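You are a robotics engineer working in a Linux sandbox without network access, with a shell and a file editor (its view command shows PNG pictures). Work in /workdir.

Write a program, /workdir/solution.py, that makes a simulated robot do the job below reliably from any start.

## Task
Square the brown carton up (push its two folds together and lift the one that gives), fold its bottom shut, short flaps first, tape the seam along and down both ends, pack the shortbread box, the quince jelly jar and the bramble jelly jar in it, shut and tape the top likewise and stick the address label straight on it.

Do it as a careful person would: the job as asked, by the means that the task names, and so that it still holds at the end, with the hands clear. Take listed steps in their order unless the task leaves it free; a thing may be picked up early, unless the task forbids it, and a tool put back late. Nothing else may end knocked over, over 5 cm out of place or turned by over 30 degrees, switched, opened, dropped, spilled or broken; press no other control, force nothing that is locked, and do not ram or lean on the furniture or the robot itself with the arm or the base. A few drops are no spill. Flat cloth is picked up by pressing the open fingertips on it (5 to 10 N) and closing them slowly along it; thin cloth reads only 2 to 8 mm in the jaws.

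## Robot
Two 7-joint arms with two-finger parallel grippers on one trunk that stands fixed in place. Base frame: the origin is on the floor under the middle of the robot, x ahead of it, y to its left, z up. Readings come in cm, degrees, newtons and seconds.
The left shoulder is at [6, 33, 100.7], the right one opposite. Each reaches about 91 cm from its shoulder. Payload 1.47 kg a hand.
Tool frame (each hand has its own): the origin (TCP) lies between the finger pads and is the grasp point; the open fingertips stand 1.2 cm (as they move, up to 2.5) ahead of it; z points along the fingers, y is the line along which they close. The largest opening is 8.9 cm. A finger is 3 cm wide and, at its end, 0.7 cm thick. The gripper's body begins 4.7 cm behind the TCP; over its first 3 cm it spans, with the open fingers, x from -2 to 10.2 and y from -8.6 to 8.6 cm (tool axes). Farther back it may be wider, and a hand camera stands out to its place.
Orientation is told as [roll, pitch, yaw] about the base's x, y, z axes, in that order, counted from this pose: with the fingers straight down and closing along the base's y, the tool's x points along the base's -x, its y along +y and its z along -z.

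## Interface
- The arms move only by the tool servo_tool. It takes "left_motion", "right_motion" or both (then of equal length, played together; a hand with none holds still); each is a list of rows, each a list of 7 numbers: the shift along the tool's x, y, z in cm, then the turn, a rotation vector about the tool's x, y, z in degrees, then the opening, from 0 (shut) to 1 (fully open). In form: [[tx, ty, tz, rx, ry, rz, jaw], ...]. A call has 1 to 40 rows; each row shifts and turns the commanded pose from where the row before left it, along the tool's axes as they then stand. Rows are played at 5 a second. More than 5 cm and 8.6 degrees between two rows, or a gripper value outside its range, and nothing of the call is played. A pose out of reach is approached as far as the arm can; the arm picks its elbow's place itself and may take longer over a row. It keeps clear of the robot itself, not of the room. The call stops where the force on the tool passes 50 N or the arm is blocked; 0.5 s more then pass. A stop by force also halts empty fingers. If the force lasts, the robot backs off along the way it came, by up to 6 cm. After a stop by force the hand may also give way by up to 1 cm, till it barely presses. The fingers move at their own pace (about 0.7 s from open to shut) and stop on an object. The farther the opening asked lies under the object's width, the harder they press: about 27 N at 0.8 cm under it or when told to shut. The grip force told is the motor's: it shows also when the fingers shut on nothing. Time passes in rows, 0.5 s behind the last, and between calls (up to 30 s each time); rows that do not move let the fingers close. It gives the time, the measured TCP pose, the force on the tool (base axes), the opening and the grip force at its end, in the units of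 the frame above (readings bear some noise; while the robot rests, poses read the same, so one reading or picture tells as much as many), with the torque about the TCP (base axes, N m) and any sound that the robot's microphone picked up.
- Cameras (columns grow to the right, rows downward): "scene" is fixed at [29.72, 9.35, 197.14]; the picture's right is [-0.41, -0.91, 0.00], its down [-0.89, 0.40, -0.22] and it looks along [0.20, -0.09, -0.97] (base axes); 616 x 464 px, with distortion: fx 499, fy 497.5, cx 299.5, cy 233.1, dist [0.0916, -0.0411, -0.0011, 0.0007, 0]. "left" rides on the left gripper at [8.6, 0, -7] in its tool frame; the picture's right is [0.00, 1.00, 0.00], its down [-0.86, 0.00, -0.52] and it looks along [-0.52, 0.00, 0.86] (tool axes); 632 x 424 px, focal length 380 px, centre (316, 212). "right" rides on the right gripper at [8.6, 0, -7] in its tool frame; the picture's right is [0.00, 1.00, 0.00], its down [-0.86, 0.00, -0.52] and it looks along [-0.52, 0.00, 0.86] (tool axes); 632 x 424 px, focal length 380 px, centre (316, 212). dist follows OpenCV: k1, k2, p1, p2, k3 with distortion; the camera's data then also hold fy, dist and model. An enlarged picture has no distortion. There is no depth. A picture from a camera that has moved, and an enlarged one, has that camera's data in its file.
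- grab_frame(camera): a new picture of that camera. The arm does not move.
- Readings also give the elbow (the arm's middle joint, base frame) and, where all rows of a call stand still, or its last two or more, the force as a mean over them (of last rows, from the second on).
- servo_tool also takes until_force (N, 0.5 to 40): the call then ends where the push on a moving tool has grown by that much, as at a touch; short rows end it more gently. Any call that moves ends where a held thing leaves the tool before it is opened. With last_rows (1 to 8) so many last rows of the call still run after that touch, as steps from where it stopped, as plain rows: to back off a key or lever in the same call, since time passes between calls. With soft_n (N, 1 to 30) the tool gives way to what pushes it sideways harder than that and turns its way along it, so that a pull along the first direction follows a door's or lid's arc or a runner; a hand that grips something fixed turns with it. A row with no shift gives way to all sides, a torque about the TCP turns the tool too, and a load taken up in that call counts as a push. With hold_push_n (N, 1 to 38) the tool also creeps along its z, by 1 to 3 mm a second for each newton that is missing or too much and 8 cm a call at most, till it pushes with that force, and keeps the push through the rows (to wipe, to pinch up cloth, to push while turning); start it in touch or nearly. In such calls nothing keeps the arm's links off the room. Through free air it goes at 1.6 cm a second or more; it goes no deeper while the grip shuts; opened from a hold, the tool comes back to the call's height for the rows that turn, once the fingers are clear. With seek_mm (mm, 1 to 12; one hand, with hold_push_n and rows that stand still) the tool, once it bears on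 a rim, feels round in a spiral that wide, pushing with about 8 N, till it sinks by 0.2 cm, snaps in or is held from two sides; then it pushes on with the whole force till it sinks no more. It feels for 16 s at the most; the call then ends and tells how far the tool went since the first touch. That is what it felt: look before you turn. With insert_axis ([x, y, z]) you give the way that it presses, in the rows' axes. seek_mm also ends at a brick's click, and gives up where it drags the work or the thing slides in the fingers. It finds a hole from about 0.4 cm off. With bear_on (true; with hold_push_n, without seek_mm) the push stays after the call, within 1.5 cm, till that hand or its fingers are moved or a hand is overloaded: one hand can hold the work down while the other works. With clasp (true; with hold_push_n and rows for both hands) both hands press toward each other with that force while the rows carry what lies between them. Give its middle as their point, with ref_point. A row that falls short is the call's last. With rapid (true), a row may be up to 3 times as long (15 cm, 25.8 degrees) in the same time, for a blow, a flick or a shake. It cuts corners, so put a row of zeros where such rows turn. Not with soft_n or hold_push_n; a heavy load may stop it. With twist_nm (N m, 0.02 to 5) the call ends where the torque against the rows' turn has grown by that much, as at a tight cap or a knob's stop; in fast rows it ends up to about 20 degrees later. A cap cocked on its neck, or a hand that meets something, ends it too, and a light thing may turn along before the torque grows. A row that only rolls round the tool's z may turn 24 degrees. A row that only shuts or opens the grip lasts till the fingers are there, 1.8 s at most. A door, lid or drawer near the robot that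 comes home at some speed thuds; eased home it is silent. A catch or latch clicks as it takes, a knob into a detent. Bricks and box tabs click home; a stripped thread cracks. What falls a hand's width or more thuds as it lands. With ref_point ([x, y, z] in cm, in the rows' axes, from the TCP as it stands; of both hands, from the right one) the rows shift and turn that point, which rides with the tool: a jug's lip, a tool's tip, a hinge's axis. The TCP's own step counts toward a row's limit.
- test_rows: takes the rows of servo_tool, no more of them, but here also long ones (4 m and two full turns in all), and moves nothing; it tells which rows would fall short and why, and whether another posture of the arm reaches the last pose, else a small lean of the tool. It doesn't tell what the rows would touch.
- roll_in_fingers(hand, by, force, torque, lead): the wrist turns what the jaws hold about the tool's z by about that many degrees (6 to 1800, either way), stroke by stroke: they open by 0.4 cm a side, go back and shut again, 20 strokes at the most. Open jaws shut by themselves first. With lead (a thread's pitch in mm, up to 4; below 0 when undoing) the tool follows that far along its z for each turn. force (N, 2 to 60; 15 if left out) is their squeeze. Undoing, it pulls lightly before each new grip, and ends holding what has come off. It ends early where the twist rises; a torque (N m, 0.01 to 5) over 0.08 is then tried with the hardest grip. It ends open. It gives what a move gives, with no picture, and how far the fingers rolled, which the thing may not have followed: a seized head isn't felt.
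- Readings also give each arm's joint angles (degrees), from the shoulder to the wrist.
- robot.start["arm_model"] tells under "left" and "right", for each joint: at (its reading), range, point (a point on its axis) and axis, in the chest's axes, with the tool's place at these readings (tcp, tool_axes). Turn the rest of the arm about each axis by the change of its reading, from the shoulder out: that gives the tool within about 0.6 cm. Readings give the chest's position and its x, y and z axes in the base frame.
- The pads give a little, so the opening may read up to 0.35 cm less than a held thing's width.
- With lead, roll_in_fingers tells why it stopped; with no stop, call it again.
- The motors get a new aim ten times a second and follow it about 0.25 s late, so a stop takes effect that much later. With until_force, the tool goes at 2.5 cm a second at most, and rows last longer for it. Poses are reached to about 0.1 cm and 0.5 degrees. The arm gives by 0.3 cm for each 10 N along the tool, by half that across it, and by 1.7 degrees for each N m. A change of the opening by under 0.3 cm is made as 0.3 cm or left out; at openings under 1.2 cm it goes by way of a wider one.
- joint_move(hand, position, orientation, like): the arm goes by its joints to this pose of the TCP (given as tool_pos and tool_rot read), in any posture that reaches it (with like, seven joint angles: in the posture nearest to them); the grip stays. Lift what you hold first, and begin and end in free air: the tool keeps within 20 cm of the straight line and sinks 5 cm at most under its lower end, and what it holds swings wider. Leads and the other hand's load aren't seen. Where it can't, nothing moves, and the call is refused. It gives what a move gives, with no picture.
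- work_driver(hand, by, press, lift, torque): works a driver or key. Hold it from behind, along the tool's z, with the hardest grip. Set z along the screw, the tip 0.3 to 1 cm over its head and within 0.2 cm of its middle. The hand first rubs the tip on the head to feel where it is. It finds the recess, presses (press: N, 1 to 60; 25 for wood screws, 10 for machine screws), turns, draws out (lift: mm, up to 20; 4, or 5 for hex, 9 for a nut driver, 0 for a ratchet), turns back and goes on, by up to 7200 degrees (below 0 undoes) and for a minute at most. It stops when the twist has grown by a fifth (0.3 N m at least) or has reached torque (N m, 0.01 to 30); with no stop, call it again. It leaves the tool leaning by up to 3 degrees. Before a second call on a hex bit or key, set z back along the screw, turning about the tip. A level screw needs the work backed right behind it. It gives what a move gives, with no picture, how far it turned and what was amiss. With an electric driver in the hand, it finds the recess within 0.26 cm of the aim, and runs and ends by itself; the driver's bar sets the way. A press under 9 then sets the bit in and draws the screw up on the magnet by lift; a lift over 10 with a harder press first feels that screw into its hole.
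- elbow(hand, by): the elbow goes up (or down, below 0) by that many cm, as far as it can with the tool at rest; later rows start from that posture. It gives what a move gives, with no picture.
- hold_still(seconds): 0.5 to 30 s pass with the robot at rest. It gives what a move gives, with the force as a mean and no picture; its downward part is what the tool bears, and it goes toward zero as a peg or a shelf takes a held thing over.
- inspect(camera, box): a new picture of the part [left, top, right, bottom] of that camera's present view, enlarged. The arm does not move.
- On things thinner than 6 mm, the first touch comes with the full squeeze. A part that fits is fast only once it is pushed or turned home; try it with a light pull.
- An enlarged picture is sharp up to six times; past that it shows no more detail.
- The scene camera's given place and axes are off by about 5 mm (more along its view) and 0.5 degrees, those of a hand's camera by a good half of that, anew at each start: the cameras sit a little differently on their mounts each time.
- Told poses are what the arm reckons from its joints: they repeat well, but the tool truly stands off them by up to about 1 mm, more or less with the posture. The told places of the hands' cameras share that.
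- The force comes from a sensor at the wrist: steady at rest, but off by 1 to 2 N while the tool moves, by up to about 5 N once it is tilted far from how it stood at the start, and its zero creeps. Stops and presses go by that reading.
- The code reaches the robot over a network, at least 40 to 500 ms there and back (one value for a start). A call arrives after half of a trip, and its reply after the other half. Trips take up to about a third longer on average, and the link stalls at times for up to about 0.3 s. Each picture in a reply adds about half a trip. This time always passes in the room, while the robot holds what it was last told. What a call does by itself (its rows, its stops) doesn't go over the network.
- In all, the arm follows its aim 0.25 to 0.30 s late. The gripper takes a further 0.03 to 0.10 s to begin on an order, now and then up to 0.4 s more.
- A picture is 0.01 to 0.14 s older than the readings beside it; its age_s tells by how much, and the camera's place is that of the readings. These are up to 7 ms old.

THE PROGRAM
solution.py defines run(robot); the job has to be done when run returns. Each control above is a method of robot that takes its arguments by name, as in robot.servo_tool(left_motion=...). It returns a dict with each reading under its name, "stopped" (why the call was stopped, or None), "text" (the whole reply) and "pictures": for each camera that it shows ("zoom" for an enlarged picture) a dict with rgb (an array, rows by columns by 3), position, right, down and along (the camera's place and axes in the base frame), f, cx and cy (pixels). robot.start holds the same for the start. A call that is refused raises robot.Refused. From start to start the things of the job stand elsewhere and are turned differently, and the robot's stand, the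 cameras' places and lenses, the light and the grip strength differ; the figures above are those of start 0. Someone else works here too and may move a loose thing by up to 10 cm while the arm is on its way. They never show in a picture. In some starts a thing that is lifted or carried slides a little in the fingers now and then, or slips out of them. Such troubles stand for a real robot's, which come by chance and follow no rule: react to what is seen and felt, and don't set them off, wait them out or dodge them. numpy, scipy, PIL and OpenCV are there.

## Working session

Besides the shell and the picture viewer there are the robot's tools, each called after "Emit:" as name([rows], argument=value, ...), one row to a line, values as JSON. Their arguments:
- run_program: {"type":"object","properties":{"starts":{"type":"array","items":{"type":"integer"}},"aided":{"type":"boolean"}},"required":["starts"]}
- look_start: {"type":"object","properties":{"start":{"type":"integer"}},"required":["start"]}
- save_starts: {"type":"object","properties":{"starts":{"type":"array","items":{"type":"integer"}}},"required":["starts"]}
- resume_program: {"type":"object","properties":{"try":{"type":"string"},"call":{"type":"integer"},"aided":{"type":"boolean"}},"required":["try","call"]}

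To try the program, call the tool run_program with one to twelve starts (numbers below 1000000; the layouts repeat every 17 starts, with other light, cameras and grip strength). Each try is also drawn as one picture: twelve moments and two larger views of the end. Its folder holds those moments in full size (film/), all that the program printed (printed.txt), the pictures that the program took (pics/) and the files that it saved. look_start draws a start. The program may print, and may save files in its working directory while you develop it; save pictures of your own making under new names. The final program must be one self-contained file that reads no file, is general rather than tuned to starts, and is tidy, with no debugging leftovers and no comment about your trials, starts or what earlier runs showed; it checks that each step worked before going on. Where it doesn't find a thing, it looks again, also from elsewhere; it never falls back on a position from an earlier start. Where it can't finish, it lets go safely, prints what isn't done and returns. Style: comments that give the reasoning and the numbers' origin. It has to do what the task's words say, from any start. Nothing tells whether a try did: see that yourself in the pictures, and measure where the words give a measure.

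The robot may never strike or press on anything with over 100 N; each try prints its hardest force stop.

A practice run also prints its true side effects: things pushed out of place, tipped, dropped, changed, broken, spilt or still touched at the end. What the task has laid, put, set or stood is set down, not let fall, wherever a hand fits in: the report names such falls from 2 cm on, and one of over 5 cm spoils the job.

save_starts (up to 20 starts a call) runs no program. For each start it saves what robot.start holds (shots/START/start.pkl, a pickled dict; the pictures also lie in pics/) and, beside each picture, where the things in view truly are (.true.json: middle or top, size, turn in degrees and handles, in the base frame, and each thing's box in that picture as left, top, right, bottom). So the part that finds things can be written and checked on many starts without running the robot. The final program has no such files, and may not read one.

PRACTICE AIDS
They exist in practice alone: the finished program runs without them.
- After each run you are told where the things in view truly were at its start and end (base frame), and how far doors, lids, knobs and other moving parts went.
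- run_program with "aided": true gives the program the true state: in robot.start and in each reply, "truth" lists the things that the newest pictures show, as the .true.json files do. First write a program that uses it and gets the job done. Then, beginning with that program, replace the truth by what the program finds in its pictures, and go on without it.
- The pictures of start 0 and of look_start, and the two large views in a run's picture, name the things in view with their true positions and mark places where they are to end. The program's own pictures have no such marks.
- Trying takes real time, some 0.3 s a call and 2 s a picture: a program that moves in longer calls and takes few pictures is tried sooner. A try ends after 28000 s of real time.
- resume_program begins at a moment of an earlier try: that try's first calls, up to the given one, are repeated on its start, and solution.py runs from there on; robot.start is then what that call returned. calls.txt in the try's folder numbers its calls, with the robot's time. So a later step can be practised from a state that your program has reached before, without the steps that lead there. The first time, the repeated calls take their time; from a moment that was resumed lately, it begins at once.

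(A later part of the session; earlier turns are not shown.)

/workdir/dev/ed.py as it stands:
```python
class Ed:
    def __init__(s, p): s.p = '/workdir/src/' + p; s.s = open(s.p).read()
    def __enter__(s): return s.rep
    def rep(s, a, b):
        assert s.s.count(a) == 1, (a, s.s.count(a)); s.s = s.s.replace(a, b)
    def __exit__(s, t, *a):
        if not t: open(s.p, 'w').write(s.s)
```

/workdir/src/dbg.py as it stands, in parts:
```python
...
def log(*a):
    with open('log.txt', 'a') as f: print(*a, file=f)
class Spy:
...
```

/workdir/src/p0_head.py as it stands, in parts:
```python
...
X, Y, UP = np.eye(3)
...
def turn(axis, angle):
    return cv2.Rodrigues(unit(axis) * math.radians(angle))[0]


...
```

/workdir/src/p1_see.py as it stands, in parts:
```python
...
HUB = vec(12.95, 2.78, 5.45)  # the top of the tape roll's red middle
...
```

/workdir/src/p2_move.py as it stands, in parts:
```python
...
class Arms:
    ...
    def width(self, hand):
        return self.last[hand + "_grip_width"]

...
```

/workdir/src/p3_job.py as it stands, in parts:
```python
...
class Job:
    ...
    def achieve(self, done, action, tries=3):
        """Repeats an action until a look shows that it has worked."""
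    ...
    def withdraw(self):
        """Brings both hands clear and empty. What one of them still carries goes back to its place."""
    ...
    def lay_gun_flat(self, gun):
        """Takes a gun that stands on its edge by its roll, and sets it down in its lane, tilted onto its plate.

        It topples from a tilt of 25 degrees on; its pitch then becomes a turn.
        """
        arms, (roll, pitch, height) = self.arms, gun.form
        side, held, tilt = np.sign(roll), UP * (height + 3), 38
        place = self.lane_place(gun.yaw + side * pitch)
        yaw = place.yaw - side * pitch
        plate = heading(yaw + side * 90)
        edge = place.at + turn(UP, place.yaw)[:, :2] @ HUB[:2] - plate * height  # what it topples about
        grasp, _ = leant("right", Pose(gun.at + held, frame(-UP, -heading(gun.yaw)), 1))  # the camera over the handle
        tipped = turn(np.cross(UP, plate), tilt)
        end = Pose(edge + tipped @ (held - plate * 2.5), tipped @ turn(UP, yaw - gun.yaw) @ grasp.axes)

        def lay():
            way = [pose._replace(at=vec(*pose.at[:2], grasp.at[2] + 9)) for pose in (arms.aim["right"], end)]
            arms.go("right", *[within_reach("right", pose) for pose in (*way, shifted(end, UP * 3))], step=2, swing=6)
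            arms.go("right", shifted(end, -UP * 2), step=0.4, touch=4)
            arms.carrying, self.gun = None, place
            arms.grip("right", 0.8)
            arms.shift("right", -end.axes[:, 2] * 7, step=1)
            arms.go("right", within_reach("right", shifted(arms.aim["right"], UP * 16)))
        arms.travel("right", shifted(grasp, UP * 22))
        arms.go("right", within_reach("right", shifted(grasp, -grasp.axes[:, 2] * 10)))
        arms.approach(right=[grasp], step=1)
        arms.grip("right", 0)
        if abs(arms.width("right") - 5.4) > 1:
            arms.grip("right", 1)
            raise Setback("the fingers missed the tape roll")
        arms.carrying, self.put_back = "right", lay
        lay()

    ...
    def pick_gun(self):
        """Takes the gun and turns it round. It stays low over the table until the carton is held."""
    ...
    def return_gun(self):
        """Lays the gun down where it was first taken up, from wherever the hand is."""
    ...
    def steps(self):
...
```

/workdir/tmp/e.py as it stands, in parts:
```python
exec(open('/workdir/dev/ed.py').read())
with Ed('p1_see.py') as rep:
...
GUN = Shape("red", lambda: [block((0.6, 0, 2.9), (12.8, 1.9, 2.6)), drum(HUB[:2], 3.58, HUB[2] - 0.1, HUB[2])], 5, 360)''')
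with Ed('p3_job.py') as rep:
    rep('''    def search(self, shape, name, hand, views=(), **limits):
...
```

View /workdir/runs/092_start123/film.png

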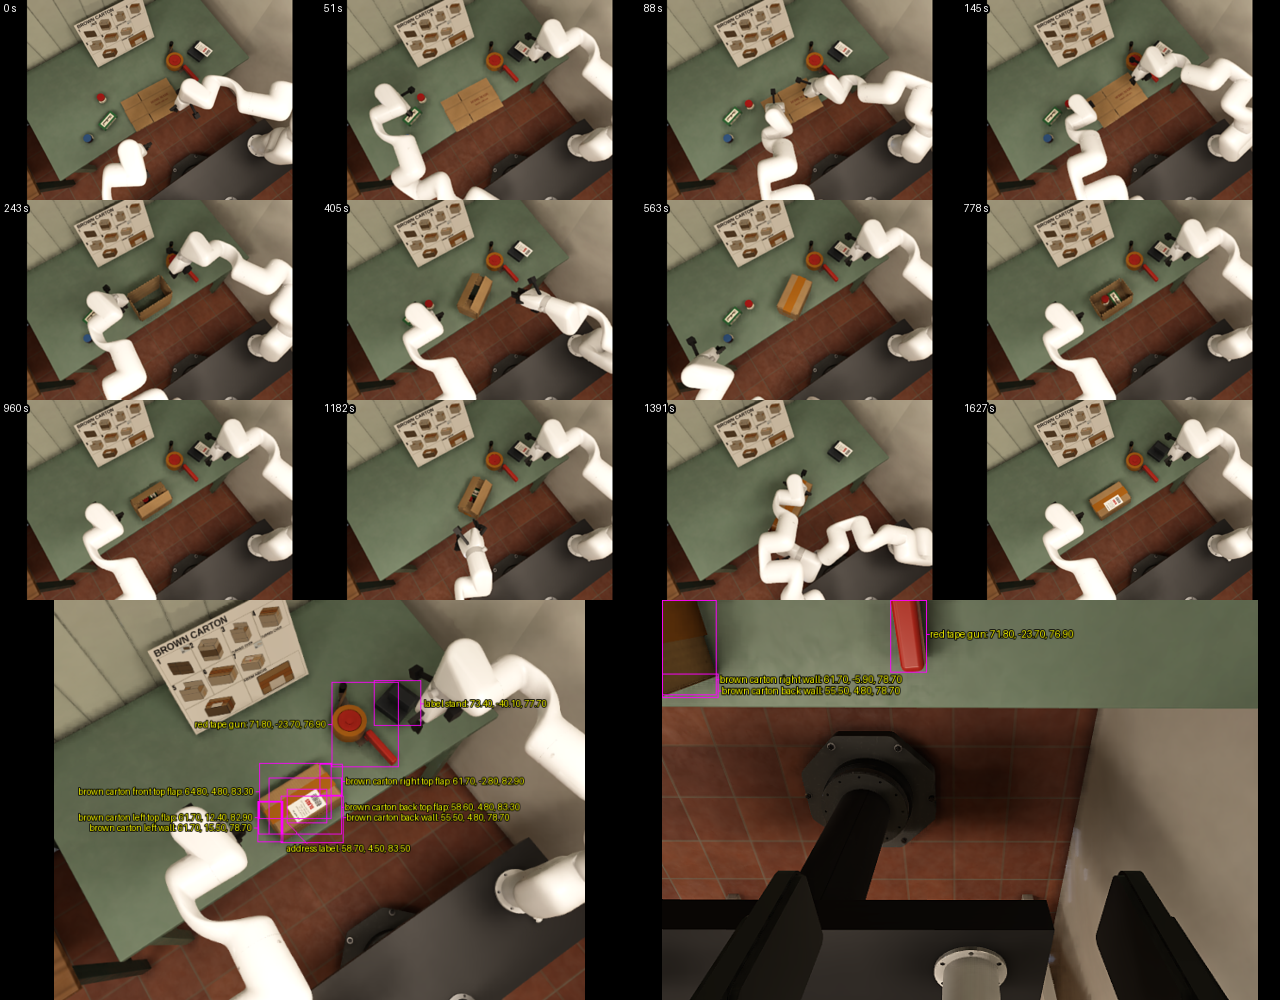

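```bash
cd /workdir; python - <<'E'
exec(open('/workdir/dev/ed.py').read())
with Ed('p3_job.py') as rep:
    rep('''        side, held, tilt = np.sign(roll), UP * (height + 3), 38
''','''        side, held, tilt = np.sign(roll), UP * (height + 3.6), 38
''')
    rep('''        edge = place.at + turn(UP, place.yaw)[:, :2] @ HUB[:2] - plate * height  # what it topples about
''','''        # It topples about this edge, and follows the withdrawing fingers a little.
        edge = place.at + turn(UP, place.yaw)[:, :2] @ HUB[:2] - plate * (height + 2.5)
''')
    rep('''arms.width("right") - 5.4) > 1:''','''arms.width("right") - 5.7) > 0.9:''')
E
cat > src/x8.py <<'E'
def run(robot):
    global SPY
    SPY = Spy(robot); job = Job(SPY); job.steps()
    job.gun_home = job.gun_home or job.gun
    job.withdraw()
    try: job.achieve(job.gun_is_home, lambda: (job.pick_gun(), job.return_gun()))
    except Failed as e: print('FAILED', e)
    job.withdraw()
E
for r in 068:2:297 076:2:158 085:27:183 085:30:196 085:18:179 085:33:191; do IFS=: read a b c <<< "$r"; echo "== $r"; ls runs/${a}_start$b/state*; src/lg $a:$b $((c-6)) $((c-1)) | grep -v FIT | cut -c1-130; done
```

```text
== 068:2:297
runs/068_start2/state1.txt
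runs/068_start2/state2.txt
runs/068_start2/state3.txt
291 [643] see_carton:681 R 44.2,-11.7,109.5 F 0,0,-0 w3.6
292 [644] see_carton:681 R 44.2,-11.7,109.5 F 0,1,-0 w8.9
293 PIC v293_right see_carton:681
294 [648] see_carton:681 R 55.0,-31.0,105.9 F -0,0,-0 w8.9
   TRUE [56.3, -1.9, 84.6] -58.0 90 bbf=48 bw=90 fbf=47 lbf=86 lw=90 rbf=86 rw=90
295 [655] pick_gun:1224 R 65.4,-26.0,99.0 F -0,0,-0 w8.9
296 [657] pick_gun:1225 R 65.3,-26.0,88.0 F -0,0,-0 w8.9
== 076:2:158
156 [414] find_gun:1269 R 61.8,-26.1,97.1 F 0,0,0 w0.0
157 [416] find_gun:1269 R 61.7,-26.1,97.1 F 0,0,0 w8.9
== 085:27:183
runs/085_start27/state1.txt
runs/085_start27/state2.txt
177 [394] drop:1882 R 66.1,-17.7,99.3 F 2,-1,0 w2.8
178 [395] withdraw:837 R 62.6,-18.9,100.8 F 2,-1,-3 w2.7 stopped in row 3 (right hand): the held thing left the tool
179 [396] withdraw:837 L 55.0,31.0,106.0 F -0,0,0 w8.9 R 62.3,-18.9,101.9 F 2,-1,-3 w2.7
180 [401] withdraw:842 R 55.0,-30.9,106.0 F 1,0,-0 w2.5
181 [402] tgun:1873 R 46.8,-14.9,112.9 F 1,-1,0 w2.5
182 [404] tgun:1873 R 46.8,-14.9,112.9 F 1,-1,0 w8.9
== 085:30:196
runs/085_start30/state1.txt
runs/085_start30/state2.txt
190 [406] drop:1881 R 66.0,-17.9,106.1 F -0,-1,-4 w2.2
191 [408] drop:1882 R 66.0,-17.9,106.2 F -1,-1,0 w2.6 heard: thud
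192 [409] drop:1882 R 66.0,-17.9,106.2 F -1,-1,0 w2.6
193 [412] withdraw:842 R 55.0,-31.1,106.0 F -0,-1,-0 w2.6
194 [414] tgun:1873 R 46.8,-14.9,113.0 F -0,-1,0 w2.6
195 [415] tgun:1873 R 46.8,-15.0,113.0 F -0,-1,0 w8.9
== 085:18:179
runs/085_start18/state1.txt
runs/085_start18/state2.txt
173 [395] drop:1882 R 68.5,-8.5,96.2 F 0,0,-0 w2.6
174 [396] drop:1882 R 68.5,-8.5,96.2 F 0,0,0 w2.6
175 [397] withdraw:837 R 66.7,-11.1,102.0 F 0,0,-0 w2.6
176 [400] withdraw:842 R 55.0,-31.0,106.0 F 0,0,-0 w2.6
177 [402] tgun:1873 R 46.8,-15.0,113.0 F 0,1,-0 w2.6
178 [403] tgun:1873 R 46.8,-15.0,113.0 F -0,0,-0 w8.9
== 085:33:191
runs/085_start33/state1.txt
runs/085_start33/state2.txt
185 [474] drop:1882 R 66.7,-51.5,97.3 F -0,-0,-0 w2.6
186 [476] drop:1882 R 66.7,-51.5,97.4 F -0,-0,0 w2.6
187 [478] withdraw:837 R 66.2,-48.1,102.1 F 0,-0,0 w2.6
188 [481] withdraw:842 R 54.9,-31.0,106.0 F 0,-0,0 w2.6
189 [483] tgun:1873 R 46.8,-15.0,112.9 F 0,-0,-0 w2.6
190 [485] tgun:1873 R 46.8,-15.0,112.9 F 0,-0,0 w8.9ls: cannot access 'runs/076_start2/state*': No such file or directory
```

```bash
cd /workdir; src/mk from=068:2:3 src/x8.py 2>&1 | tail -1 || true; src/mk from=068:2:3 x8.py
```

```text
FileNotFoundError: [Errno 2] No such file or directory: 'src/x8.py'
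068_start2 call 155
```

Emit:
resume_program(try="068_start2", call=294, aided=true)

```text
start 2: the program ran to its end; ended at 707 s after 23 calls; force stops 0; side effects: none; picture: runs/093_start2/film.png
truly, at the start (base frame, cm): brown carton middle [59.8, 9.5, 74.2], turned -94.0 degrees; shortbread box middle [62.1, 31.8, 76.2], turned -88.0 degrees; brown carton inside top [55.9, 9.8, 80.3], turned -94.0 degrees; quince jelly jar middle [70.6, 38.7, 77.0], turned -37.0 degrees; bramble jelly jar middle [71.6, 25.7, 77.0], turned 85.0 degrees; address label middle [65.9, -41.1, 81.5], turned -65.0 degrees; brown carton back bottom flap middle [51.3, -1.9, 75.0], turned to 0.0 degrees (shut 90.0, open 0.0); brown carton back wall middle [58.9, -2.4, 75.0], turned to 178.0 degrees (shut 90.0, open 0.0); brown carton left bottom flap middle [52.9, 14.6, 74.8], turned to 0.0 degrees (shut 90.0, open 0.0); brown carton front bottom flap middle [52.2, 10.1, 74.2], turned to 0.0 degrees (shut 90.0, open 0.0); brown carton back top flap middle [66.5, -3.0, 75.0], turned to 0.0 degrees (shut 90.0, open 0.0); brown carton left wall middle [60.2, 14.0, 74.8], turned to 2.0 degrees (shut 90.0, open 0.0)
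truly, at the end (base frame, cm): brown carton middle [56.3, -1.9, 84.6], turned -58.0 degrees; shortbread box middle [59.9, 44.5, 76.2], turned -88.0 degrees; quince jelly jar middle [70.6, 38.7, 77.0], turned -37.0 degrees; bramble jelly jar middle [71.6, 25.7, 77.0], turned 85.0 degrees; address label middle [65.9, -41.1, 81.5], turned -65.0 degrees; brown carton left bottom flap middle [57.5, 7.9, 89.0], turned to 86.0 degrees (shut 90.0, open 0.0); brown carton left wall middle [55.9, 10.5, 84.6], turned to 89.8 degrees (shut 90.0, open 0.0); brown carton back bottom flap middle [64.8, 3.5, 91.2], turned to 49.0 degrees (shut 90.0, open 0.0); brown carton right bottom flap middle [65.6, -5.0, 89.0], turned to 86.1 degrees (shut 90.0, open 0.0); label stand middle [68.4, -40.0, 77.7], turned -65.0 degrees; brown carton front bottom flap middle [58.2, -0.7, 91.3], turned to 46.6 degrees (shut 90.0, open 0.0); brown carton right wall middle [67.3, -7.6, 84.6], turned to 89.8 degrees (shut 90.0, open 0.0); red tape gun middle [69.7, -23.8, 76.9], turned 5.0 degrees; brown carton left top flap middle [55.9, 10.5, 77.4], turned to 0.0 degrees (shut 90.0, open 0.0); brown carton back wall middle [66.8, 4.7, 84.6], turned to 90.2 degrees (shut 90.0, open 0.0); brown carton right top flap middle [67.2, -7.6, 77.4], turned to -0.0 degrees (shut 90.0, open 0.0)
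truly, parts that move: brown carton back bottom flap turns from 90 (shut) to 0 (open) degrees: 0 at the start, 0 to 91.7 on the way, 49 at the end; brown carton back wall turns from 90 (shut) to 0 (open) degrees: 178 at the start, 45 to 178 on the way, 90.2 at the end; brown carton left bottom flap turns from 90 (shut) to 0 (open) degrees: 0 at the start, 0 to 114.3 on the way, 86 at the end; brown carton front bottom flap turns from 90 (shut) to 0 (open) degrees: 0 at the start, 0 to 90.5 on the way, 46.6 at the end; brown carton back top flap turns from 90 (shut) to 0 (open) degrees: 0 at the start, -4.7 to 1.7 on the way, 1.2 at the end; brown carton left wall turns from 90 (shut) to 0 (open) degrees: 2 at the start, 2 to 135 on the way, 89.8 at the end; brown carton left top flap turns from 90 (shut) to 0 (open) degrees: 0 at the start, 0 to 0 on the way, 0 at the end; brown carton front top flap turns from 90 (shut) to 0 (open) degrees: 0 at the start, -0.2 to 6.1 on the way, 0.5 at the end
```

Emit:
resume_program(try="076_start2", call=157, aided=true)

```text
start 2: the program ran to its end; ended at 345 s after 5 calls; force stops 0; side effects: none; picture: runs/094_start2/film.png
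truly, at the start (base frame, cm): brown carton middle [59.8, 9.5, 74.2], turned -94.0 degrees; shortbread box middle [62.1, 31.8, 76.2], turned -88.0 degrees; brown carton inside top [55.9, 9.8, 80.3], turned -94.0 degrees; quince jelly jar middle [70.6, 38.7, 77.0], turned -37.0 degrees; bramble jelly jar middle [71.6, 25.7, 77.0], turned 85.0 degrees; address label middle [65.9, -41.1, 81.5], turned -65.0 degrees; brown carton back bottom flap middle [51.3, -1.9, 75.0], turned to 0.0 degrees (shut 90.0, open 0.0); brown carton back wall middle [58.9, -2.4, 75.0], turned to 178.0 degrees (shut 90.0, open 0.0); brown carton left bottom flap middle [52.9, 14.6, 74.8], turned to 0.0 degrees (shut 90.0, open 0.0); brown carton front bottom flap middle [52.2, 10.1, 74.2], turned to 0.0 degrees (shut 90.0, open 0.0); brown carton back top flap middle [66.5, -3.0, 75.0], turned to 0.0 degrees (shut 90.0, open 0.0); brown carton left wall middle [60.2, 14.0, 74.8], turned to 2.0 degrees (shut 90.0, open 0.0)
truly, at the end (base frame, cm): brown carton middle [54.6, 6.6, 84.6], turned -91.0 degrees; shortbread box middle [59.9, 44.5, 76.2], turned -88.0 degrees; brown carton inside top [60.7, 6.5, 88.6], turned -91.0 degrees; quince jelly jar middle [70.6, 38.7, 77.0], turned -37.0 degrees; bramble jelly jar middle [71.6, 25.7, 77.0], turned 85.0 degrees; address label middle [65.9, -41.1, 81.5], turned -65.0 degrees; brown carton left bottom flap middle [60.8, 13.9, 89.0], turned to 87.4 degrees (shut 90.0, open 0.0); brown carton left wall middle [60.9, 17.0, 84.6], turned to 88.2 degrees (shut 90.0, open 0.0); brown carton front bottom flap middle [56.8, 6.5, 91.3], turned to 47.2 degrees (shut 90.0, open 0.0); brown carton back bottom flap middle [64.5, 6.1, 91.1],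 turned to 52.1 degrees (shut 90.0, open 0.0); brown carton left top flap middle [60.9, 17.0, 77.4], turned to 0.0 degrees (shut 90.0, open 0.0); label stand middle [68.4, -40.0, 77.7], turned -65.0 degrees; brown carton right wall middle [60.6, -4.4, 84.6], turned to 88.2 degrees (shut 90.0, open 0.0); brown carton right bottom flap middle [60.7, -1.3, 88.9], turned to 87.7 degrees (shut 90.0, open 0.0); brown carton back wall middle [66.9, 6.0, 84.6], turned to 91.8 degrees (shut 90.0, open 0.0); red tape gun middle [71.9, -23.8, 76.9], turned 5.0 degrees
truly, parts that move: brown carton back bottom flap turns from 90 (shut) to 0 (open) degrees: 0 at the start, 0 to 91.7 on the way, 52.1 at the end; brown carton back wall turns from 90 (shut) to 0 (open) degrees: 178 at the start, 45 to 178 on the way, 91.8 at the end; brown carton left bottom flap turns from 90 (shut) to 0 (open) degrees: 0 at the start, 0 to 114.3 on the way, 87.4 at the end; brown carton front bottom flap turns from 90 (shut) to 0 (open) degrees: 0 at the start, 0 to 90.5 on the way, 47.2 at the end; brown carton back top flap turns from 90 (shut) to 0 (open) degrees: 0 at the start, -4.7 to 1.3 on the way, -0.7 at the end; brown carton left wall turns from 90 (shut) to 0 (open) degrees: 2 at the start, 2 to 135 on the way, 88.2 at the end; brown carton left top flap turns from 90 (shut) to 0 (open) degrees: 0 at the start, 0 to 0 on the way, 0 at the end; brown carton front top flap turns from 90 (shut) to 0 (open) degrees: 0 at the start, -0.2 to 6.1 on the way, 1.3 at the end
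```

```bash
cd /workdir; grep -h "FIT\|!!" runs/093_start2/log.txt runs/094_start2/log.txt | cut -c1-140 | head -14; src/mk from=085:30:2 x8.py
```

```text
   FIT red lv5.0 [] -> [63.11, -32.02] 5.9 [] m0.99
   FIT red lv5.0 [] -> [63.16, -31.89] 5.1 [] m0.93
!!  Setback the tape gun is out of its lane ['attempt:834', 'gun_is_home:1723', 'find_gun:1429']
   FIT red lv5.0 [] -> [60.37, -26.28] 4.4 [] m1.00
   FIT red lv5.0 [] -> [62.54, -26.34] 4.7 [] m1.00
085_start30 call 108
```

Emit:
resume_program(try="085_start30", call=193)

```text
start 30: the program ran to its end; ended at 533 s after 49 calls; force stops 0; side effects: none; picture: runs/095_start30/film.png
truly, at the start (base frame, cm): brown carton middle [69.0, 15.5, 74.2], turned -103.0 degrees; shortbread box middle [78.0, 35.6, 76.2], turned 115.0 degrees; brown carton inside top [65.2, 16.4, 80.3], turned -103.0 degrees; quince jelly jar middle [63.5, 36.3, 77.0], turned 1.0 degrees; bramble jelly jar middle [57.3, 51.8, 77.0], turned -129.0 degrees; address label middle [61.2, -36.4, 81.5], turned -59.0 degrees; brown carton right bottom flap middle [58.3, 1.1, 74.4], turned to -0.0 degrees (shut 90.0, open 0.0); brown carton back bottom flap middle [58.9, 5.6, 75.0], turned to 0.0 degrees (shut 90.0, open 0.0); brown carton back wall middle [66.4, 3.9, 75.0], turned to 178.0 degrees (shut 90.0, open 0.0); brown carton left bottom flap middle [63.0, 21.6, 74.8], turned to 0.0 degrees (shut 90.0, open 0.0); brown carton front bottom flap middle [61.6, 17.2, 74.2], turned to 0.0 degrees (shut 90.0, open 0.0); brown carton back top flap middle [73.8, 2.2, 75.0], turned to 0.0 degrees (shut 90.0, open 0.0); red tape gun middle [71.9, -18.8, 76.9], turned 5.0 degrees; brown carton left wall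 middle [70.0, 19.9, 74.8], turned to 2.0 degrees (shut 90.0, open 0.0); label stand middle [63.5, -35.0, 77.7], turned -59.0 degrees; brown carton front top flap middle [76.5, 13.8, 74.2], turned to 0.0 degrees (shut 90.0, open 0.0)
truly, at the end (base frame, cm): brown carton middle [56.5, 3.0, 84.6], turned -54.0 degrees; shortbread box middle [74.0, 35.7, 76.2], turned 116.0 degrees; brown carton inside top [61.5, 6.6, 88.6], turned -54.0 degrees; quince jelly jar middle [63.8, 41.5, 77.0], turned 1.0 degrees; bramble jelly jar middle [57.3, 51.8, 77.0], turned -129.0 degrees; address label middle [61.2, -36.4, 81.5], turned -59.0 degrees; brown carton left bottom flap middle [57.1, 12.8, 89.0], turned to 86.2 degrees (shut 90.0, open 0.0); brown carton left wall middle [55.3, 15.3, 84.6], turned to 90.0 degrees (shut 90.0, open 0.0); brown carton back bottom flap middle [64.6, 8.8, 91.2], turned to 49.3 degrees (shut 90.0, open 0.0); brown carton front bottom flap middle [58.3, 4.3, 91.3], turned to 47.2 degrees (shut 90.0, open 0.0); label stand middle [63.5, -35.0, 77.7], turned -59.0 degrees; brown carton back wall middle [66.5, 10.2, 84.6], turned to 90.0 degrees (shut 90.0, open 0.0); brown carton left top flap middle [55.3, 15.3, 77.4], turned to 0.0 degrees (shut 90.0, open 0.0); brown carton right bottom flap middle [65.9, 0.4, 89.0], turned to 86.0 degrees (shut 90.0, open 0.0); brown carton back top flap middle [66.5, 10.2, 77.0], turned to 1.1 degrees (shut 90.0, open 0.0); red tape gun middle [73.0, -18.5, 76.9], turned 4.0 degrees
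truly, parts that move: brown carton right bottom flap turns from 90 (shut) to 0 (open) degrees: -0 at the start, -0 to 113.8 on the way, 86 at the end; brown carton back bottom flap turns from 90 (shut) to 0 (open) degrees: 0 at the start, 0 to 90.4 on the way, 49.3 at the end; brown carton back wall turns from 90 (shut) to 0 (open) degrees: 178 at the start, 45 to 178 on the way, 90 at the end; brown carton left bottom flap turns from 90 (shut) to 0 (open) degrees: 0 at the start, 0 to 114.9 on the way, 86.2 at the end; brown carton front bottom flap turns from 90 (shut) to 0 (open) degrees: 0 at the start, 0 to 90.5 on the way, 47.2 at the end; brown carton back top flap turns from 90 (shut) to 0 (open) degrees: 0 at the start, -4.7 to 1.4 on the way, 1.1 at the end; brown carton left wall turns from 90 (shut) to 0 (open) degrees: 2 at the start, 2 to 135 on the way, 90 at the end; brown carton front top flap turns from 90 (shut) to 0 (open) degrees: 0 at the start, 0 to 5.3 on the way, 0.5 at the end
```

```bash
cd /workdir; cat > src/gl <<'E'
#!/bin/bash
grep -v "FIT card" /workdir/runs/$1*/log.txt | sed -e 's/ j [-0-9,]*//' | grep -E "FIT|!!|lay|REFUSED|stopped|reach|thud|fetch_gun:.* F .*[1-9][0-9] w" | cut -c1-130 | head -${2:-40}
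E
chmod +x src/gl; src/gl 095; src/mk from=085:18:2 x8.py
```

```text
   FIT red lv5.0 [] -> [66.95, -34.41] -7.2 [] m0.09
   FIT gun lv2.9 [0.0, 0.0, 3.0] -> [69.31, -25.75] -153.6 [0.3, 1.6, 2.9] m0.24
   FIT gun lv5.3 [-90.0, 22.0, 5.0] -> [69.47, -25.81] 87.7 [-87.7, 17.8, 5.4] m0.65
   FIT gun lv5.3 [-90.0, 0.0, 5.0] -> [69.52, -25.81] 87.5 [-87.5, 17.4, 5.3] m0.65
   FIT gun lv5.9 [90.0, 7.0, 6.0] -> [69.03, -25.17] -103.3 [89.7, -37.5, 5.9] m0.30
   FIT gun lv6.1 [90.0, -20.0, 6.0] -> [68.79, -25.77] 82.8 [87.2, -16.2, 6.1] m0.45
120 REFUSED joint_move ['search_gun:1445', 'find_gun:1426'] it found no way there; nothing moved
   FIT gun lv2.9 [0.0, 0.0, 3.0] -> [70.03, -25.77] 77.2 [7.6, -4.1, 2.9] m0.28
   FIT gun lv5.3 [-90.0, 22.0, 5.0] -> [69.44, -25.78] 88.0 [-93.7, 16.4, 5.1] m0.60
   FIT gun lv5.3 [-90.0, 0.0, 5.0] -> [69.48, -25.71] 85.8 [-91.3, 7.9, 4.9] m0.53
   FIT gun lv5.9 [90.0, 7.0, 6.0] -> [69.27, -25.85] 87.1 [84.5, -1.4, 5.9] m0.40
   FIT gun lv6.1 [90.0, -20.0, 6.0] -> [69.45, -25.8] 82.8 [84.6, -19.2, 5.5] m0.40
123 [445] lay_gun_flat:1484 R 69.2,-25.7,104.8 F -0,-0,-0 w8.9
124 [447] lay_gun_flat:1485 R 69.5,-25.8,92.8 F -0,-0,-0 w8.9
125 [452] lay_gun_flat:1486 R 69.5,-25.8,82.7 F -0,-1,0 w8.9
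126 [454] lay_gun_flat:1487 R 69.5,-25.9,82.8 F -0,-2,1 w5.8
127 [459] lay:1478 R 70.7,-13.4,85.4 F -0,-0,-4 w5.8
128 [462] lay:1479 R 71.7,-13.4,82.3 F -0,-1,-2 w5.8 stopped in row 11 (right hand): the force on the tool changed by as much as w
129 [463] lay:1481 R 71.7,-13.4,82.3 F -0,-2,-0 w7.2
130 [465] lay:1482 R 72.5,-16.3,86.2 F 0,-1,-1 w7.2 right hand out of reach, approached as far as the arm can: row 6 (row 6: the a
131 [466] lay:1482 R 72.5,-16.7,86.8 F -0,-1,-0 w7.2 right hand out of reach, approached as far as the arm can: row 2 (row 2: the 
132 [467] lay:1482 R 72.5,-16.9,86.8 F -1,-0,-0 w7.2 right hand out of reach, approached as far as the arm can: row 1 (row 1: the 
!!  Setback the arm met something or fell short ['lay:1482', 'shift:572', 'go:569', 'move:559']
   FIT red lv5.0 [] -> [60.19, -22.96] 5.4 [] m1.00
   FIT red lv5.0 [] -> [60.09, -23.05] 5.2 [] m1.00
   FIT red lv5.0 [] -> [60.14, -22.96] 5.2 [] m1.00
150 [516] return_gun:1581 R 66.4,-20.7,77.2 F -0,-1,-2 w2.2 stopped in row 6 (right hand): the force on the tool changed by as muc
   FIT red lv5.0 [] -> [63.74, -20.96] 3.5 [] m1.00
085_start18 call 92
```

Emit:
resume_program(try="085_start18", call=176)

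```text
start 18: the program ran to its end; ended at 562 s after 66 calls; force stops 0; side effects: none; picture: runs/096_start18/film.png
truly, at the start (base frame, cm): brown carton middle [61.6, 18.0, 74.2], turned -82.0 degrees; shortbread box middle [65.6, 47.2, 76.2], turned 8.0 degrees; brown carton inside top [57.7, 17.4, 80.3], turned -82.0 degrees; quince jelly jar middle [61.3, 36.7, 77.0], turned 139.0 degrees; bramble jelly jar middle [77.8, 28.8, 77.0], turned 150.0 degrees; address label middle [61.9, -36.2, 81.5], turned -78.0 degrees; brown carton back bottom flap middle [55.7, 5.0, 75.0], turned to 0.0 degrees (shut 90.0, open 0.0); brown carton back wall middle [63.2, 6.1, 75.0], turned to 178.0 degrees (shut 90.0, open 0.0); brown carton left bottom flap middle [53.8, 21.4, 74.8], turned to 0.0 degrees (shut 90.0, open 0.0); brown carton back top flap middle [70.8, 7.1, 75.0], turned to 0.0 degrees (shut 90.0, open 0.0); brown carton left wall middle [60.9, 22.4, 74.8], turned to 2.0 degrees (shut 90.0, open 0.0); brown carton front bottom flap middle [54.0, 16.9, 74.2], turned to 0.0 degrees (shut 90.0, open 0.0); red tape gun middle [71.9, -18.8, 76.9], turned 5.0 degrees; brown carton left top flap middle [68.1, 23.4, 74.8], turned to 0.0 degrees (shut 90.0, open 0.0); brown carton front top flap middle [69.1, 19.0, 74.2], turned to 0.0 degrees (shut 90.0, open 0.0); label stand middle [64.5, -35.6, 77.7], turned -78.0 degrees
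truly, at the end (base frame, cm): brown carton middle [52.2, 10.5, 84.6], turned -58.0 degrees; shortbread box middle [65.6, 47.2, 76.2], turned 8.0 degrees; brown carton inside top [57.4, 13.8, 88.6], turned -58.0 degrees; quince jelly jar middle [70.1, 36.0, 77.0], turned 139.0 degrees; bramble jelly jar middle [77.8, 28.8, 77.0], turned 150.0 degrees; address label middle [61.9, -36.2, 81.5], turned -78.0 degrees; brown carton left bottom flap middle [53.4, 20.2, 89.0], turned to 86.1 degrees (shut 90.0, open 0.0); brown carton back bottom flap middle [60.7, 15.8, 91.2], turned to 49.5 degrees (shut 90.0, open 0.0); brown carton left wall middle [51.8, 22.9, 84.6], turned to 89.8 degrees (shut 90.0, open 0.0); brown carton front bottom flap middle [54.1, 11.7, 91.3], turned to 48.4 degrees (shut 90.0, open 0.0); brown carton back wall middle [62.7, 17.0, 84.6], turned to 90.2 degrees (shut 90.0, open 0.0); brown carton right bottom flap middle [61.5, 7.3, 89.0], turned to 86.2 degrees (shut 90.0, open 0.0); brown carton left top flap middle [51.8, 22.9, 77.4], turned to 0.0 degrees (shut 90.0, open 0.0); label stand middle [64.5, -35.6, 77.7], turned -78.0 degrees; brown carton back top flap middle [62.7, 17.0, 77.0], turned to 0.5 degrees (shut 90.0, open 0.0); brown carton front top flap middle [52.2, 10.5, 77.0], turned to 0.2 degrees (shut 90.0, open 0.0)
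truly, parts that move: brown carton back bottom flap turns from 90 (shut) to 0 (open) degrees: 0 at the start, 0 to 91.6 on the way, 49.5 at the end; brown carton back wall turns from 90 (shut) to 0 (open) degrees: 178 at the start, 45 to 178 on the way, 90.2 at the end; brown carton left bottom flap turns from 90 (shut) to 0 (open) degrees: 0 at the start, 0 to 114.3 on the way, 86.1 at the end; brown carton back top flap turns from 90 (shut) to 0 (open) degrees: 0 at the start, -4.8 to 1.4 on the way, 0.5 at the end; brown carton left wall turns from 90 (shut) to 0 (open) degrees: 2 at the start, 2 to 135 on the way, 89.8 at the end; brown carton front bottom flap turns from 90 (shut) to 0 (open) degrees: 0 at the start, 0 to 90.5 on the way, 48.4 at the end; brown carton left top flap turns from 90 (shut) to 0 (open) degrees: 0 at the start, 0 to 0 on the way, 0 at the end; brown carton front top flap turns from 90 (shut) to 0 (open) degrees: 0 at the start, -0.3 to 5.5 on the way, 0.2 at the end
```

```bash
cd /workdir; src/gl 096
```

```text
   FIT red lv5.0 [] -> [67.0, -33.0] -25.8 [] m0.00
   FIT gun lv2.9 [0.0, 0.0, 3.0] -> [72.33, -3.82] -126.9 [2.4, 13.2, 2.9] m0.19
   FIT gun lv5.3 [-90.0, 22.0, 5.0] -> [70.34, -4.99] -118.7 [-91.1, 22.4, 5.3] m0.43
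   FIT gun lv5.3 [-90.0, 0.0, 5.0] -> [70.55, -8.84] 69.2 [-96.3, -0.3, 5.4] m0.16
   FIT gun lv5.9 [90.0, 7.0, 6.0] -> [71.25, -6.76] -112.9 [92.2, 3.5, 5.9] m0.20
   FIT gun lv6.1 [90.0, -20.0, 6.0] -> [71.16, -6.97] -107.2 [96.6, -13.2, 6.0] m0.18
   FIT gun lv2.9 [0.0, 0.0, 3.0] -> [73.4, -7.5] -114.9 [-9.2, 2.8, 3.0] m0.17
   FIT gun lv5.3 [-90.0, 22.0, 5.0] -> [70.45, -5.18] -118.5 [-87.7, 21.6, 5.3] m0.47
   FIT gun lv5.3 [-90.0, 0.0, 5.0] -> [70.46, -5.17] -118.5 [-87.7, 21.6, 5.3] m0.47
   FIT gun lv5.9 [90.0, 7.0, 6.0] -> [70.45, -5.29] -118.1 [92.5, 2.5, 5.0] m0.26
   FIT gun lv6.1 [90.0, -20.0, 6.0] -> [70.23, -5.4] -116.0 [93.3, -3.3, 5.7] m0.27
105 [431] lay_gun_flat:1484 R 64.3,-7.7,104.9 F -0,0,-0 w8.9
106 [433] lay_gun_flat:1485 R 68.8,-6.0,93.0 F 0,0,-0 w8.9
107 [438] lay_gun_flat:1486 R 70.5,-5.3,82.9 F 0,-0,0 w8.9
108 [440] lay_gun_flat:1487 R 70.6,-5.2,83.0 F 1,1,2 w5.4
109 [442] lay:1478 R 68.5,-9.0,91.9 F 0,0,-0 w0.0 stopped in row 7 (right hand): the held thing left the tool
!!  Dropped the right hand lost what it held ['lay:1478', 'go:569', 'move:546', 'note:511']
   FIT red lv5.0 [] -> [52.05, -12.32] 31.6 [] m0.28
   FIT gun lv2.9 [0.0, 0.0, 3.0] -> [61.86, -2.81] -165.1 [3.7, 2.0, 3.1] m0.67
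   FIT gun lv5.3 [-90.0, 22.0, 5.0] -> [62.74, -2.28] -156.7 [-91.3, 18.6, 5.3] m0.33
   FIT gun lv5.3 [-90.0, 0.0, 5.0] -> [61.64, -4.55] -153.9 [-78.9, 12.3, 5.3] m0.49
   FIT gun lv5.9 [90.0, 7.0, 6.0] -> [59.85, -4.32] 90.8 [92.5, -3.0, 5.8] m0.23
   FIT gun lv6.1 [90.0, -20.0, 6.0] -> [61.42, -4.74] -156.6 [99.1, -25.9, 6.2] m0.31
   FIT gun lv2.9 [0.0, 0.0, 3.0] -> [61.82, -3.08] -165.3 [2.2, -0.8, 3.0] m0.62
   FIT gun lv5.3 [-90.0, 22.0, 5.0] -> [62.7, -2.0] -156.6 [-93.2, 23.2, 5.6] m0.28
   FIT gun lv5.3 [-90.0, 0.0, 5.0] -> [61.11, -2.35] -156.4 [-96.8, 12.9, 5.2] m0.23
   FIT gun lv5.9 [90.0, 7.0, 6.0] -> [61.27, -1.98] -157.8 [90.9, -1.2, 6.2] m0.26
   FIT gun lv6.1 [90.0, -20.0, 6.0] -> [60.9, -2.73] -5.6 [88.1, -25.5, 6.2] m0.22
   FIT red lv5.0 [] -> [73.48, 3.15] -164.4 [] m0.93
133 [498] fetch_gun:1521 R 62.0,-1.8,81.9 F -3,0,13 w5.0
134 [505] fetch_gun:1522 R 64.2,-20.5,81.9 F -2,-2,14 w5.0
135 [506] fetch_gun:1523 R 64.0,-20.2,89.1 F -0,0,-0 w4.9 stopped in row 3 (right hand): the held thing left the tool
!!  Setback the tape gun is out of its lane ['attempt:834', 'gun_is_home:1723', 'find_gun:1429']
   FIT red lv5.0 [] -> [76.49, -17.93] -176.0 [] m0.93
   FIT red lv5.0 [] -> [76.49, -17.97] -175.9 [] m0.93
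151 [544] return_gun:1581 R 65.8,-20.7,77.2 F 0,0,-2 w2.2 stopped in row 6 (right hand): the force on the tool changed by as much 
   FIT red lv5.0 [] -> [63.27, -20.87] 4.1 [] m1.00
```

```bash
cd /workdir; src/mk from=085:33:2 x8.py
```

```text
085_start33 call 105
```

Emit:
resume_program(try="085_start33", call=188)

```text
start 33: the program ran to its end; ended at 607 s after 46 calls; force stops 0; side effects: none; picture: runs/097_start33/film.png
truly, at the start (base frame, cm): shortbread box middle [64.9, 14.6, 76.2], turned -12.0 degrees; brown carton inside top [60.5, -12.8, 80.3], turned -119.0 degrees; quince jelly jar middle [68.5, 5.4, 77.0], turned -150.0 degrees; bramble jelly jar middle [69.6, 27.0, 77.0], turned -109.0 degrees; address label middle [59.7, -60.7, 81.5], turned -87.0 degrees; brown carton back bottom flap middle [51.5, -21.4, 75.0], turned to 0.0 degrees (shut 90.0, open 0.0); brown carton back wall middle [58.1, -25.2, 75.0], turned to 178.0 degrees (shut 90.0, open 0.0); brown carton front bottom flap middle [57.3, -11.0, 74.2], turned to 0.0 degrees (shut 90.0, open 0.0); brown carton left bottom flap middle [59.9, -7.2, 74.8], turned to 0.0 degrees (shut 90.0, open 0.0); brown carton back top flap middle [64.7, -28.9, 75.0], turned to 0.0 degrees (shut 90.0, open 0.0); brown carton left wall middle [66.2, -10.8, 74.8], turned to 2.0 degrees (shut 90.0, open 0.0)
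truly, at the end (base frame, cm): brown carton middle [56.1, -7.8, 84.6], turned -62.0 degrees; brown carton inside top [61.6, -4.9, 88.6], turned -62.0 degrees; quince jelly jar middle [70.1, 16.3, 77.0], turned -150.0 degrees; bramble jelly jar middle [69.6, 27.0, 77.0], turned -109.0 degrees; brown carton right bottom flap middle [65.2, -11.6, 89.0], turned to 86.2 degrees (shut 90.0, open 0.0); brown carton front bottom flap middle [58.2, -6.7, 91.2], turned to 48.8 degrees (shut 90.0, open 0.0); brown carton right wall middle [66.6, -14.3, 84.6], turned to 89.8 degrees (shut 90.0, open 0.0); brown carton back bottom flap middle [65.0, -3.1, 91.2], turned to 49.8 degrees (shut 90.0, open 0.0); brown carton left bottom flap middle [58.1, 1.9, 89.0], turned to 86.1 degrees (shut 90.0, open 0.0); brown carton left wall middle [56.6, 4.6, 84.6], turned to 89.8 degrees (shut 90.0, open 0.0); brown carton right top flap middle [66.6, -14.3, 77.4], turned to -0.0 degrees (shut 90.0, open 0.0); red tape gun middle [70.7, -44.7, 76.9], turned 13.0 degrees; brown carton front top flap middle [56.2, -7.7, 77.0], turned to 0.7 degrees (shut 90.0, open 0.0); brown carton left top flap middle [56.6, 4.6, 77.4], turned to 0.0 degrees (shut 90.0, open 0.0); label stand middle [62.4, -60.6, 77.7], turned -87.0 degrees
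truly, parts that move: brown carton back bottom flap turns from 90 (shut) to 0 (open) degrees: 0 at the start, 0 to 91.6 on the way, 49.8 at the end; brown carton back wall turns from 90 (shut) to 0 (open) degrees: 178 at the start, 45 to 178 on the way, 90.2 at the end; brown carton front bottom flap turns from 90 (shut) to 0 (open) degrees: 0 at the start, 0 to 90.5 on the way, 48.8 at the end; brown carton left bottom flap turns from 90 (shut) to 0 (open) degrees: 0 at the start, 0 to 113.7 on the way, 86.1 at the end; brown carton back top flap turns from 90 (shut) to 0 (open) degrees: 0 at the start, -6.5 to 2.1 on the way, 1.3 at the end; brown carton left wall turns from 90 (shut) to 0 (open) degrees: 2 at the start, 2 to 135 on the way, 89.8 at the end; brown carton front top flap turns from 90 (shut) to 0 (open) degrees: 0 at the start, -1.1 to 8.7 on the way, 0.7 at the end; brown carton left top flap turns from 90 (shut) to 0 (open) degrees: 0 at the start, 0 to 0 on the way, 0 at the end
```

```bash
cd /workdir; src/gl 097; src/mk from=085:27:2 x8.py
```

```text
   FIT red lv5.0 [] -> [56.4, -56.32] -29.9 [] m0.18
   FIT gun lv2.9 [0.0, 0.0, 3.0] -> [65.51, -51.18] 86.9 [2.4, -8.4, 2.9] m0.29
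   FIT gun lv5.3 [-90.0, 22.0, 5.0] -> [65.43, -49.81] 98.3 [-93.2, 14.8, 5.3] m0.40
   FIT gun lv5.3 [-90.0, 0.0, 5.0] -> [65.56, -49.97] 93.0 [-94.0, -2.8, 5.3] m0.56
   FIT gun lv5.9 [90.0, 7.0, 6.0] -> [65.42, -49.18] 87.0 [84.5, 19.0, 5.9] m0.42
   FIT gun lv6.1 [90.0, -20.0, 6.0] -> [65.33, -49.45] 89.8 [85.1, -29.2, 6.0] m0.42
   FIT gun lv2.9 [0.0, 0.0, 3.0] -> [66.48, -42.09] 94.8 [-2.2, 4.1, 3.0] m0.21
   FIT gun lv5.3 [-90.0, 22.0, 5.0] -> [66.82, -50.06] -88.6 [-77.3, 19.1, 5.0] m0.34
   FIT gun lv5.3 [-90.0, 0.0, 5.0] -> [66.07, -49.98] 92.1 [-95.6, -3.3, 5.4] m0.55
   FIT gun lv5.9 [90.0, 7.0, 6.0] -> [66.39, -46.66] -89.8 [104.8, 25.6, 5.8] m0.41
   FIT gun lv6.1 [90.0, -20.0, 6.0] -> [65.92, -49.75] 88.6 [82.5, -29.3, 6.0] m0.41
118 [518] lay_gun_flat:1484 R 66.1,-50.0,105.0 F 0,-0,0 w8.9
119 [519] lay_gun_flat:1485 R 66.0,-50.0,92.9 F 0,-0,0 w8.9
120 [524] lay_gun_flat:1486 R 66.1,-50.0,82.9 F 0,-0,0 w8.9
121 [526] lay_gun_flat:1487 R 66.1,-49.9,82.9 F -0,0,0 w5.5
122 [528] lay:1478 R 66.1,-50.0,91.5 F 0,-0,0 w0.0 stopped in row 5 (right hand): the held thing left the tool
!!  Dropped the right hand lost what it held ['lay:1478', 'go:569', 'move:546', 'note:511']
   FIT red lv5.0 [] -> [57.42, -54.22] -39.1 [] m0.17
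   FIT gun lv2.9 [0.0, 0.0, 3.0] -> [66.0, -51.43] 92.8 [2.0, -1.6, 2.9] m0.29
   FIT gun lv5.3 [-90.0, 22.0, 5.0] -> [65.64, -49.63] 97.0 [-93.4, 14.7, 5.4] m0.40
   FIT gun lv5.3 [-90.0, 0.0, 5.0] -> [65.8, -49.88] 91.3 [-94.1, -3.7, 5.2] m0.56
   FIT gun lv5.9 [90.0, 7.0, 6.0] -> [65.61, -49.16] 83.9 [84.2, 18.0, 5.9] m0.43
   FIT gun lv6.1 [90.0, -20.0, 6.0] -> [65.5, -49.39] 88.7 [84.8, -29.3, 6.0] m0.43
   FIT gun lv2.9 [0.0, 0.0, 3.0] -> [67.05, -41.91] 91.6 [-0.8, 1.5, 3.0] m0.21
   FIT gun lv5.3 [-90.0, 22.0, 5.0] -> [66.78, -48.48] -91.2 [-79.2, 23.3, 5.0] m0.33
   FIT gun lv5.3 [-90.0, 0.0, 5.0] -> [66.25, -49.77] 90.7 [-95.2, -3.2, 5.3] m0.55
   FIT gun lv5.9 [90.0, 7.0, 6.0] -> [66.65, -46.24] -91.2 [104.8, 25.4, 5.8] m0.41
   FIT gun lv6.1 [90.0, -20.0, 6.0] -> [66.15, -49.58] 86.7 [81.7, -29.8, 6.1] m0.43
137 [571] lay_gun_flat:1484 R 66.3,-49.8,104.9 F 0,0,0 w8.8
138 [573] lay_gun_flat:1485 R 66.2,-49.8,92.9 F 0,0,0 w8.8
139 [578] lay_gun_flat:1486 R 66.3,-49.8,82.9 F 0,-0,0 w8.8
140 [580] lay_gun_flat:1487 R 66.2,-49.7,82.8 F 0,-0,0 w5.7
141 [586] lay:1478 R 72.5,-37.8,85.5 F 0,-0,-4 w5.4
142 [589] lay:1479 R 72.6,-37.9,82.4 F 0,-0,-3 w5.4 stopped in row 11 (right hand): the force on the tool changed by as much as wa
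143 [590] lay:1481 R 72.4,-37.8,82.4 F 0,-1,0 w7.1
144 [593] lay:1482 R 72.6,-42.1,87.8 F 0,-0,0 w7.1
145 [595] lay:1483 R 67.5,-40.2,104.0 F 0,0,1 w7.1
   FIT red lv5.0 [] -> [61.85, -48.47] 12.6 [] m0.98
   FIT red lv5.0 [] -> [61.84, -48.39] 12.2 [] m1.00
085_start27 call 94
```

Emit:
resume_program(try="085_start27", call=180)

```text
start 27: the program ran to its end; ended at 504 s after 44 calls; force stops 0; side effects: none; picture: runs/098_start27/film.png
truly, at the start (base frame, cm): brown carton middle [69.6, 13.1, 74.2], turned -93.0 degrees; shortbread box middle [74.4, 40.1, 76.2], turned 44.0 degrees; brown carton inside top [65.7, 13.2, 80.3], turned -93.0 degrees; quince jelly jar middle [71.7, 29.5, 77.0], turned 78.0 degrees; bramble jelly jar middle [59.6, 46.8, 77.0], turned 139.0 degrees; address label middle [72.6, -37.1, 81.5], turned -77.0 degrees; brown carton back bottom flap middle [61.4, 1.4, 75.0], turned to 0.0 degrees (shut 90.0, open 0.0); brown carton back wall middle [69.1, 1.1, 75.0], turned to 178.0 degrees (shut 90.0, open 0.0); brown carton front bottom flap middle [62.0, 13.4, 74.2], turned to 0.0 degrees (shut 90.0, open 0.0); red tape gun middle [71.9, -18.8, 76.9], turned 5.0 degrees; brown carton left bottom flap middle [62.6, 17.9, 74.8], turned to 0.0 degrees (shut 90.0, open 0.0); brown carton back top flap middle [76.7, 0.7, 75.0], turned to 0.0 degrees (shut 90.0, open 0.0); brown carton left wall middle [69.8, 17.6, 74.8], turned to 2.0 degrees (shut 90.0, open 0.0)
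truly, at the end (base frame, cm): brown carton middle [54.4, 8.2, 84.6], turned -64.0 degrees; shortbread box middle [74.4, 40.1, 76.2], turned 44.0 degrees; brown carton inside top [59.9, 10.9, 88.6], turned -64.0 degrees; quince jelly jar middle [69.4, 49.5, 77.0], turned 78.0 degrees; bramble jelly jar middle [59.6, 46.8, 77.0], turned 139.0 degrees; address label middle [72.6, -37.1, 81.5], turned -77.0 degrees; brown carton left bottom flap middle [56.6, 17.8, 89.0], turned to 86.3 degrees (shut 90.0, open 0.0); brown carton left wall middle [55.3, 20.6, 84.6], turned to 90.1 degrees (shut 90.0, open 0.0); brown carton back bottom flap middle [63.4, 12.7, 91.2], turned to 49.4 degrees (shut 90.0, open 0.0); brown carton front bottom flap middle [56.3, 9.2, 91.3], turned to 46.1 degrees (shut 90.0, open 0.0); brown carton left top flap middle [55.3, 20.6, 77.4], turned to 0.0 degrees (shut 90.0, open 0.0); brown carton right bottom flap middle [63.2, 4.1, 89.0], turned to 85.9 degrees (shut 90.0, open 0.0); brown carton back top flap middle [65.4, 13.7, 77.0], turned to 0.8 degrees (shut 90.0, open 0.0); label stand middle [75.2, -36.5, 77.7], turned -77.0 degrees; brown carton front top flap middle [54.4, 8.2, 77.0], turned to 0.8 degrees (shut 90.0, open 0.0); red tape gun middle [71.9, -19.0, 76.9], turned 4.0 degrees
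truly, parts that move: brown carton back bottom flap turns from 90 (shut) to 0 (open) degrees: 0 at the start, 0 to 91.3 on the way, 49.4 at the end; brown carton back wall turns from 90 (shut) to 0 (open) degrees: 178 at the start, 45 to 178 on the way, 89.9 at the end; brown carton front bottom flap turns from 90 (shut) to 0 (open) degrees: 0 at the start, 0 to 90.5 on the way, 46.1 at the end; brown carton left bottom flap turns from 90 (shut) to 0 (open) degrees: 0 at the start, 0 to 114.2 on the way, 86.3 at the end; brown carton back top flap turns from 90 (shut) to 0 (open) degrees: 0 at the start, -3.9 to 1.5 on the way, 0.8 at the end; brown carton left wall turns from 90 (shut) to 0 (open) degrees: 2 at the start, 2 to 135 on the way, 90.1 at the end; brown carton left top flap turns from 90 (shut) to 0 (open) degrees: 0 at the start, 0 to 0 on the way, 0 at the end; brown carton front top flap turns from 90 (shut) to 0 (open) degrees: 0 at the start, 0 to 5.7 on the way, 0.8 at the end
```

```bash
cd /workdir; src/gl 098
```

```text
   FIT red lv5.0 [] -> [53.38, -30.97] 17.6 [] m0.11
   FIT gun lv2.9 [0.0, 0.0, 3.0] -> [53.02, -30.23] -160.6 [0.0, -2.3, 3.1] m0.19
   FIT gun lv5.3 [-90.0, 22.0, 5.0] -> [55.83, -28.22] -157.5 [-90.6, 21.7, 5.3] m0.72
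   FIT gun lv5.3 [-90.0, 0.0, 5.0] -> [56.85, -27.87] -156.8 [-89.8, 14.8, 5.4] m0.61
   FIT gun lv5.9 [90.0, 7.0, 6.0] -> [59.75, -26.78] -158.1 [90.6, 20.3, 5.9] m0.56
   FIT gun lv6.1 [90.0, -20.0, 6.0] -> [55.47, -28.16] -157.3 [89.1, -21.1, 6.1] m0.51
   FIT gun lv2.9 [0.0, 0.0, 3.0] -> [56.27, -29.0] -164.6 [-0.0, 8.6, 3.2] m0.17
   FIT gun lv5.3 [-90.0, 22.0, 5.0] -> [55.87, -28.2] -157.2 [-90.6, 21.4, 5.2] m0.40
   FIT gun lv5.3 [-90.0, 0.0, 5.0] -> [55.82, -27.99] 25.3 [-86.7, -13.6, 5.2] m0.18
   FIT gun lv5.9 [90.0, 7.0, 6.0] -> [55.48, -27.93] -158.9 [88.8, 4.4, 5.9] m0.22
   FIT gun lv6.1 [90.0, -20.0, 6.0] -> [55.47, -27.93] -158.9 [89.0, 4.3, 5.9] m0.22
107 [432] lay_gun_flat:1484 R 55.9,-28.2,104.8 F 1,-0,-0 w8.9
108 [434] lay_gun_flat:1485 R 55.9,-28.1,92.8 F 1,0,-0 w8.9
109 [438] lay_gun_flat:1486 R 55.9,-28.1,82.8 F 1,-0,0 w8.9
110 [441] lay_gun_flat:1487 R 55.9,-28.1,82.8 F -1,-0,2 w5.8
111 [444] lay:1478 R 65.3,-25.5,85.4 F 0,-1,-4 w5.8
112 [447] lay:1479 R 65.4,-25.5,82.3 F 0,-1,-3 w5.8 stopped in row 11 (right hand): the force on the tool changed by as much as wa
113 [448] lay:1481 R 65.4,-25.5,82.3 F 0,-1,-1 w7.1
114 [451] lay:1482 R 63.4,-21.6,87.8 F 0,-1,-0 w7.1
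115 [453] lay:1483 R 63.4,-21.7,103.9 F 0,-1,0 w7.1
   FIT red lv5.0 [] -> [75.9, -14.78] -170.2 [] m0.93
   FIT red lv5.0 [] -> [75.95, -14.88] -170.8 [] m0.93
   FIT red lv5.0 [] -> [75.99, -14.89] -170.7 [] m0.93
131 [486] return_gun:1581 R 65.5,-21.1,77.1 F 0,-0,-2 w2.2 stopped in row 6 (right hand): the force on the tool changed by as much
   FIT red lv5.0 [] -> [62.77, -21.25] 4.1 [] m1.00
```

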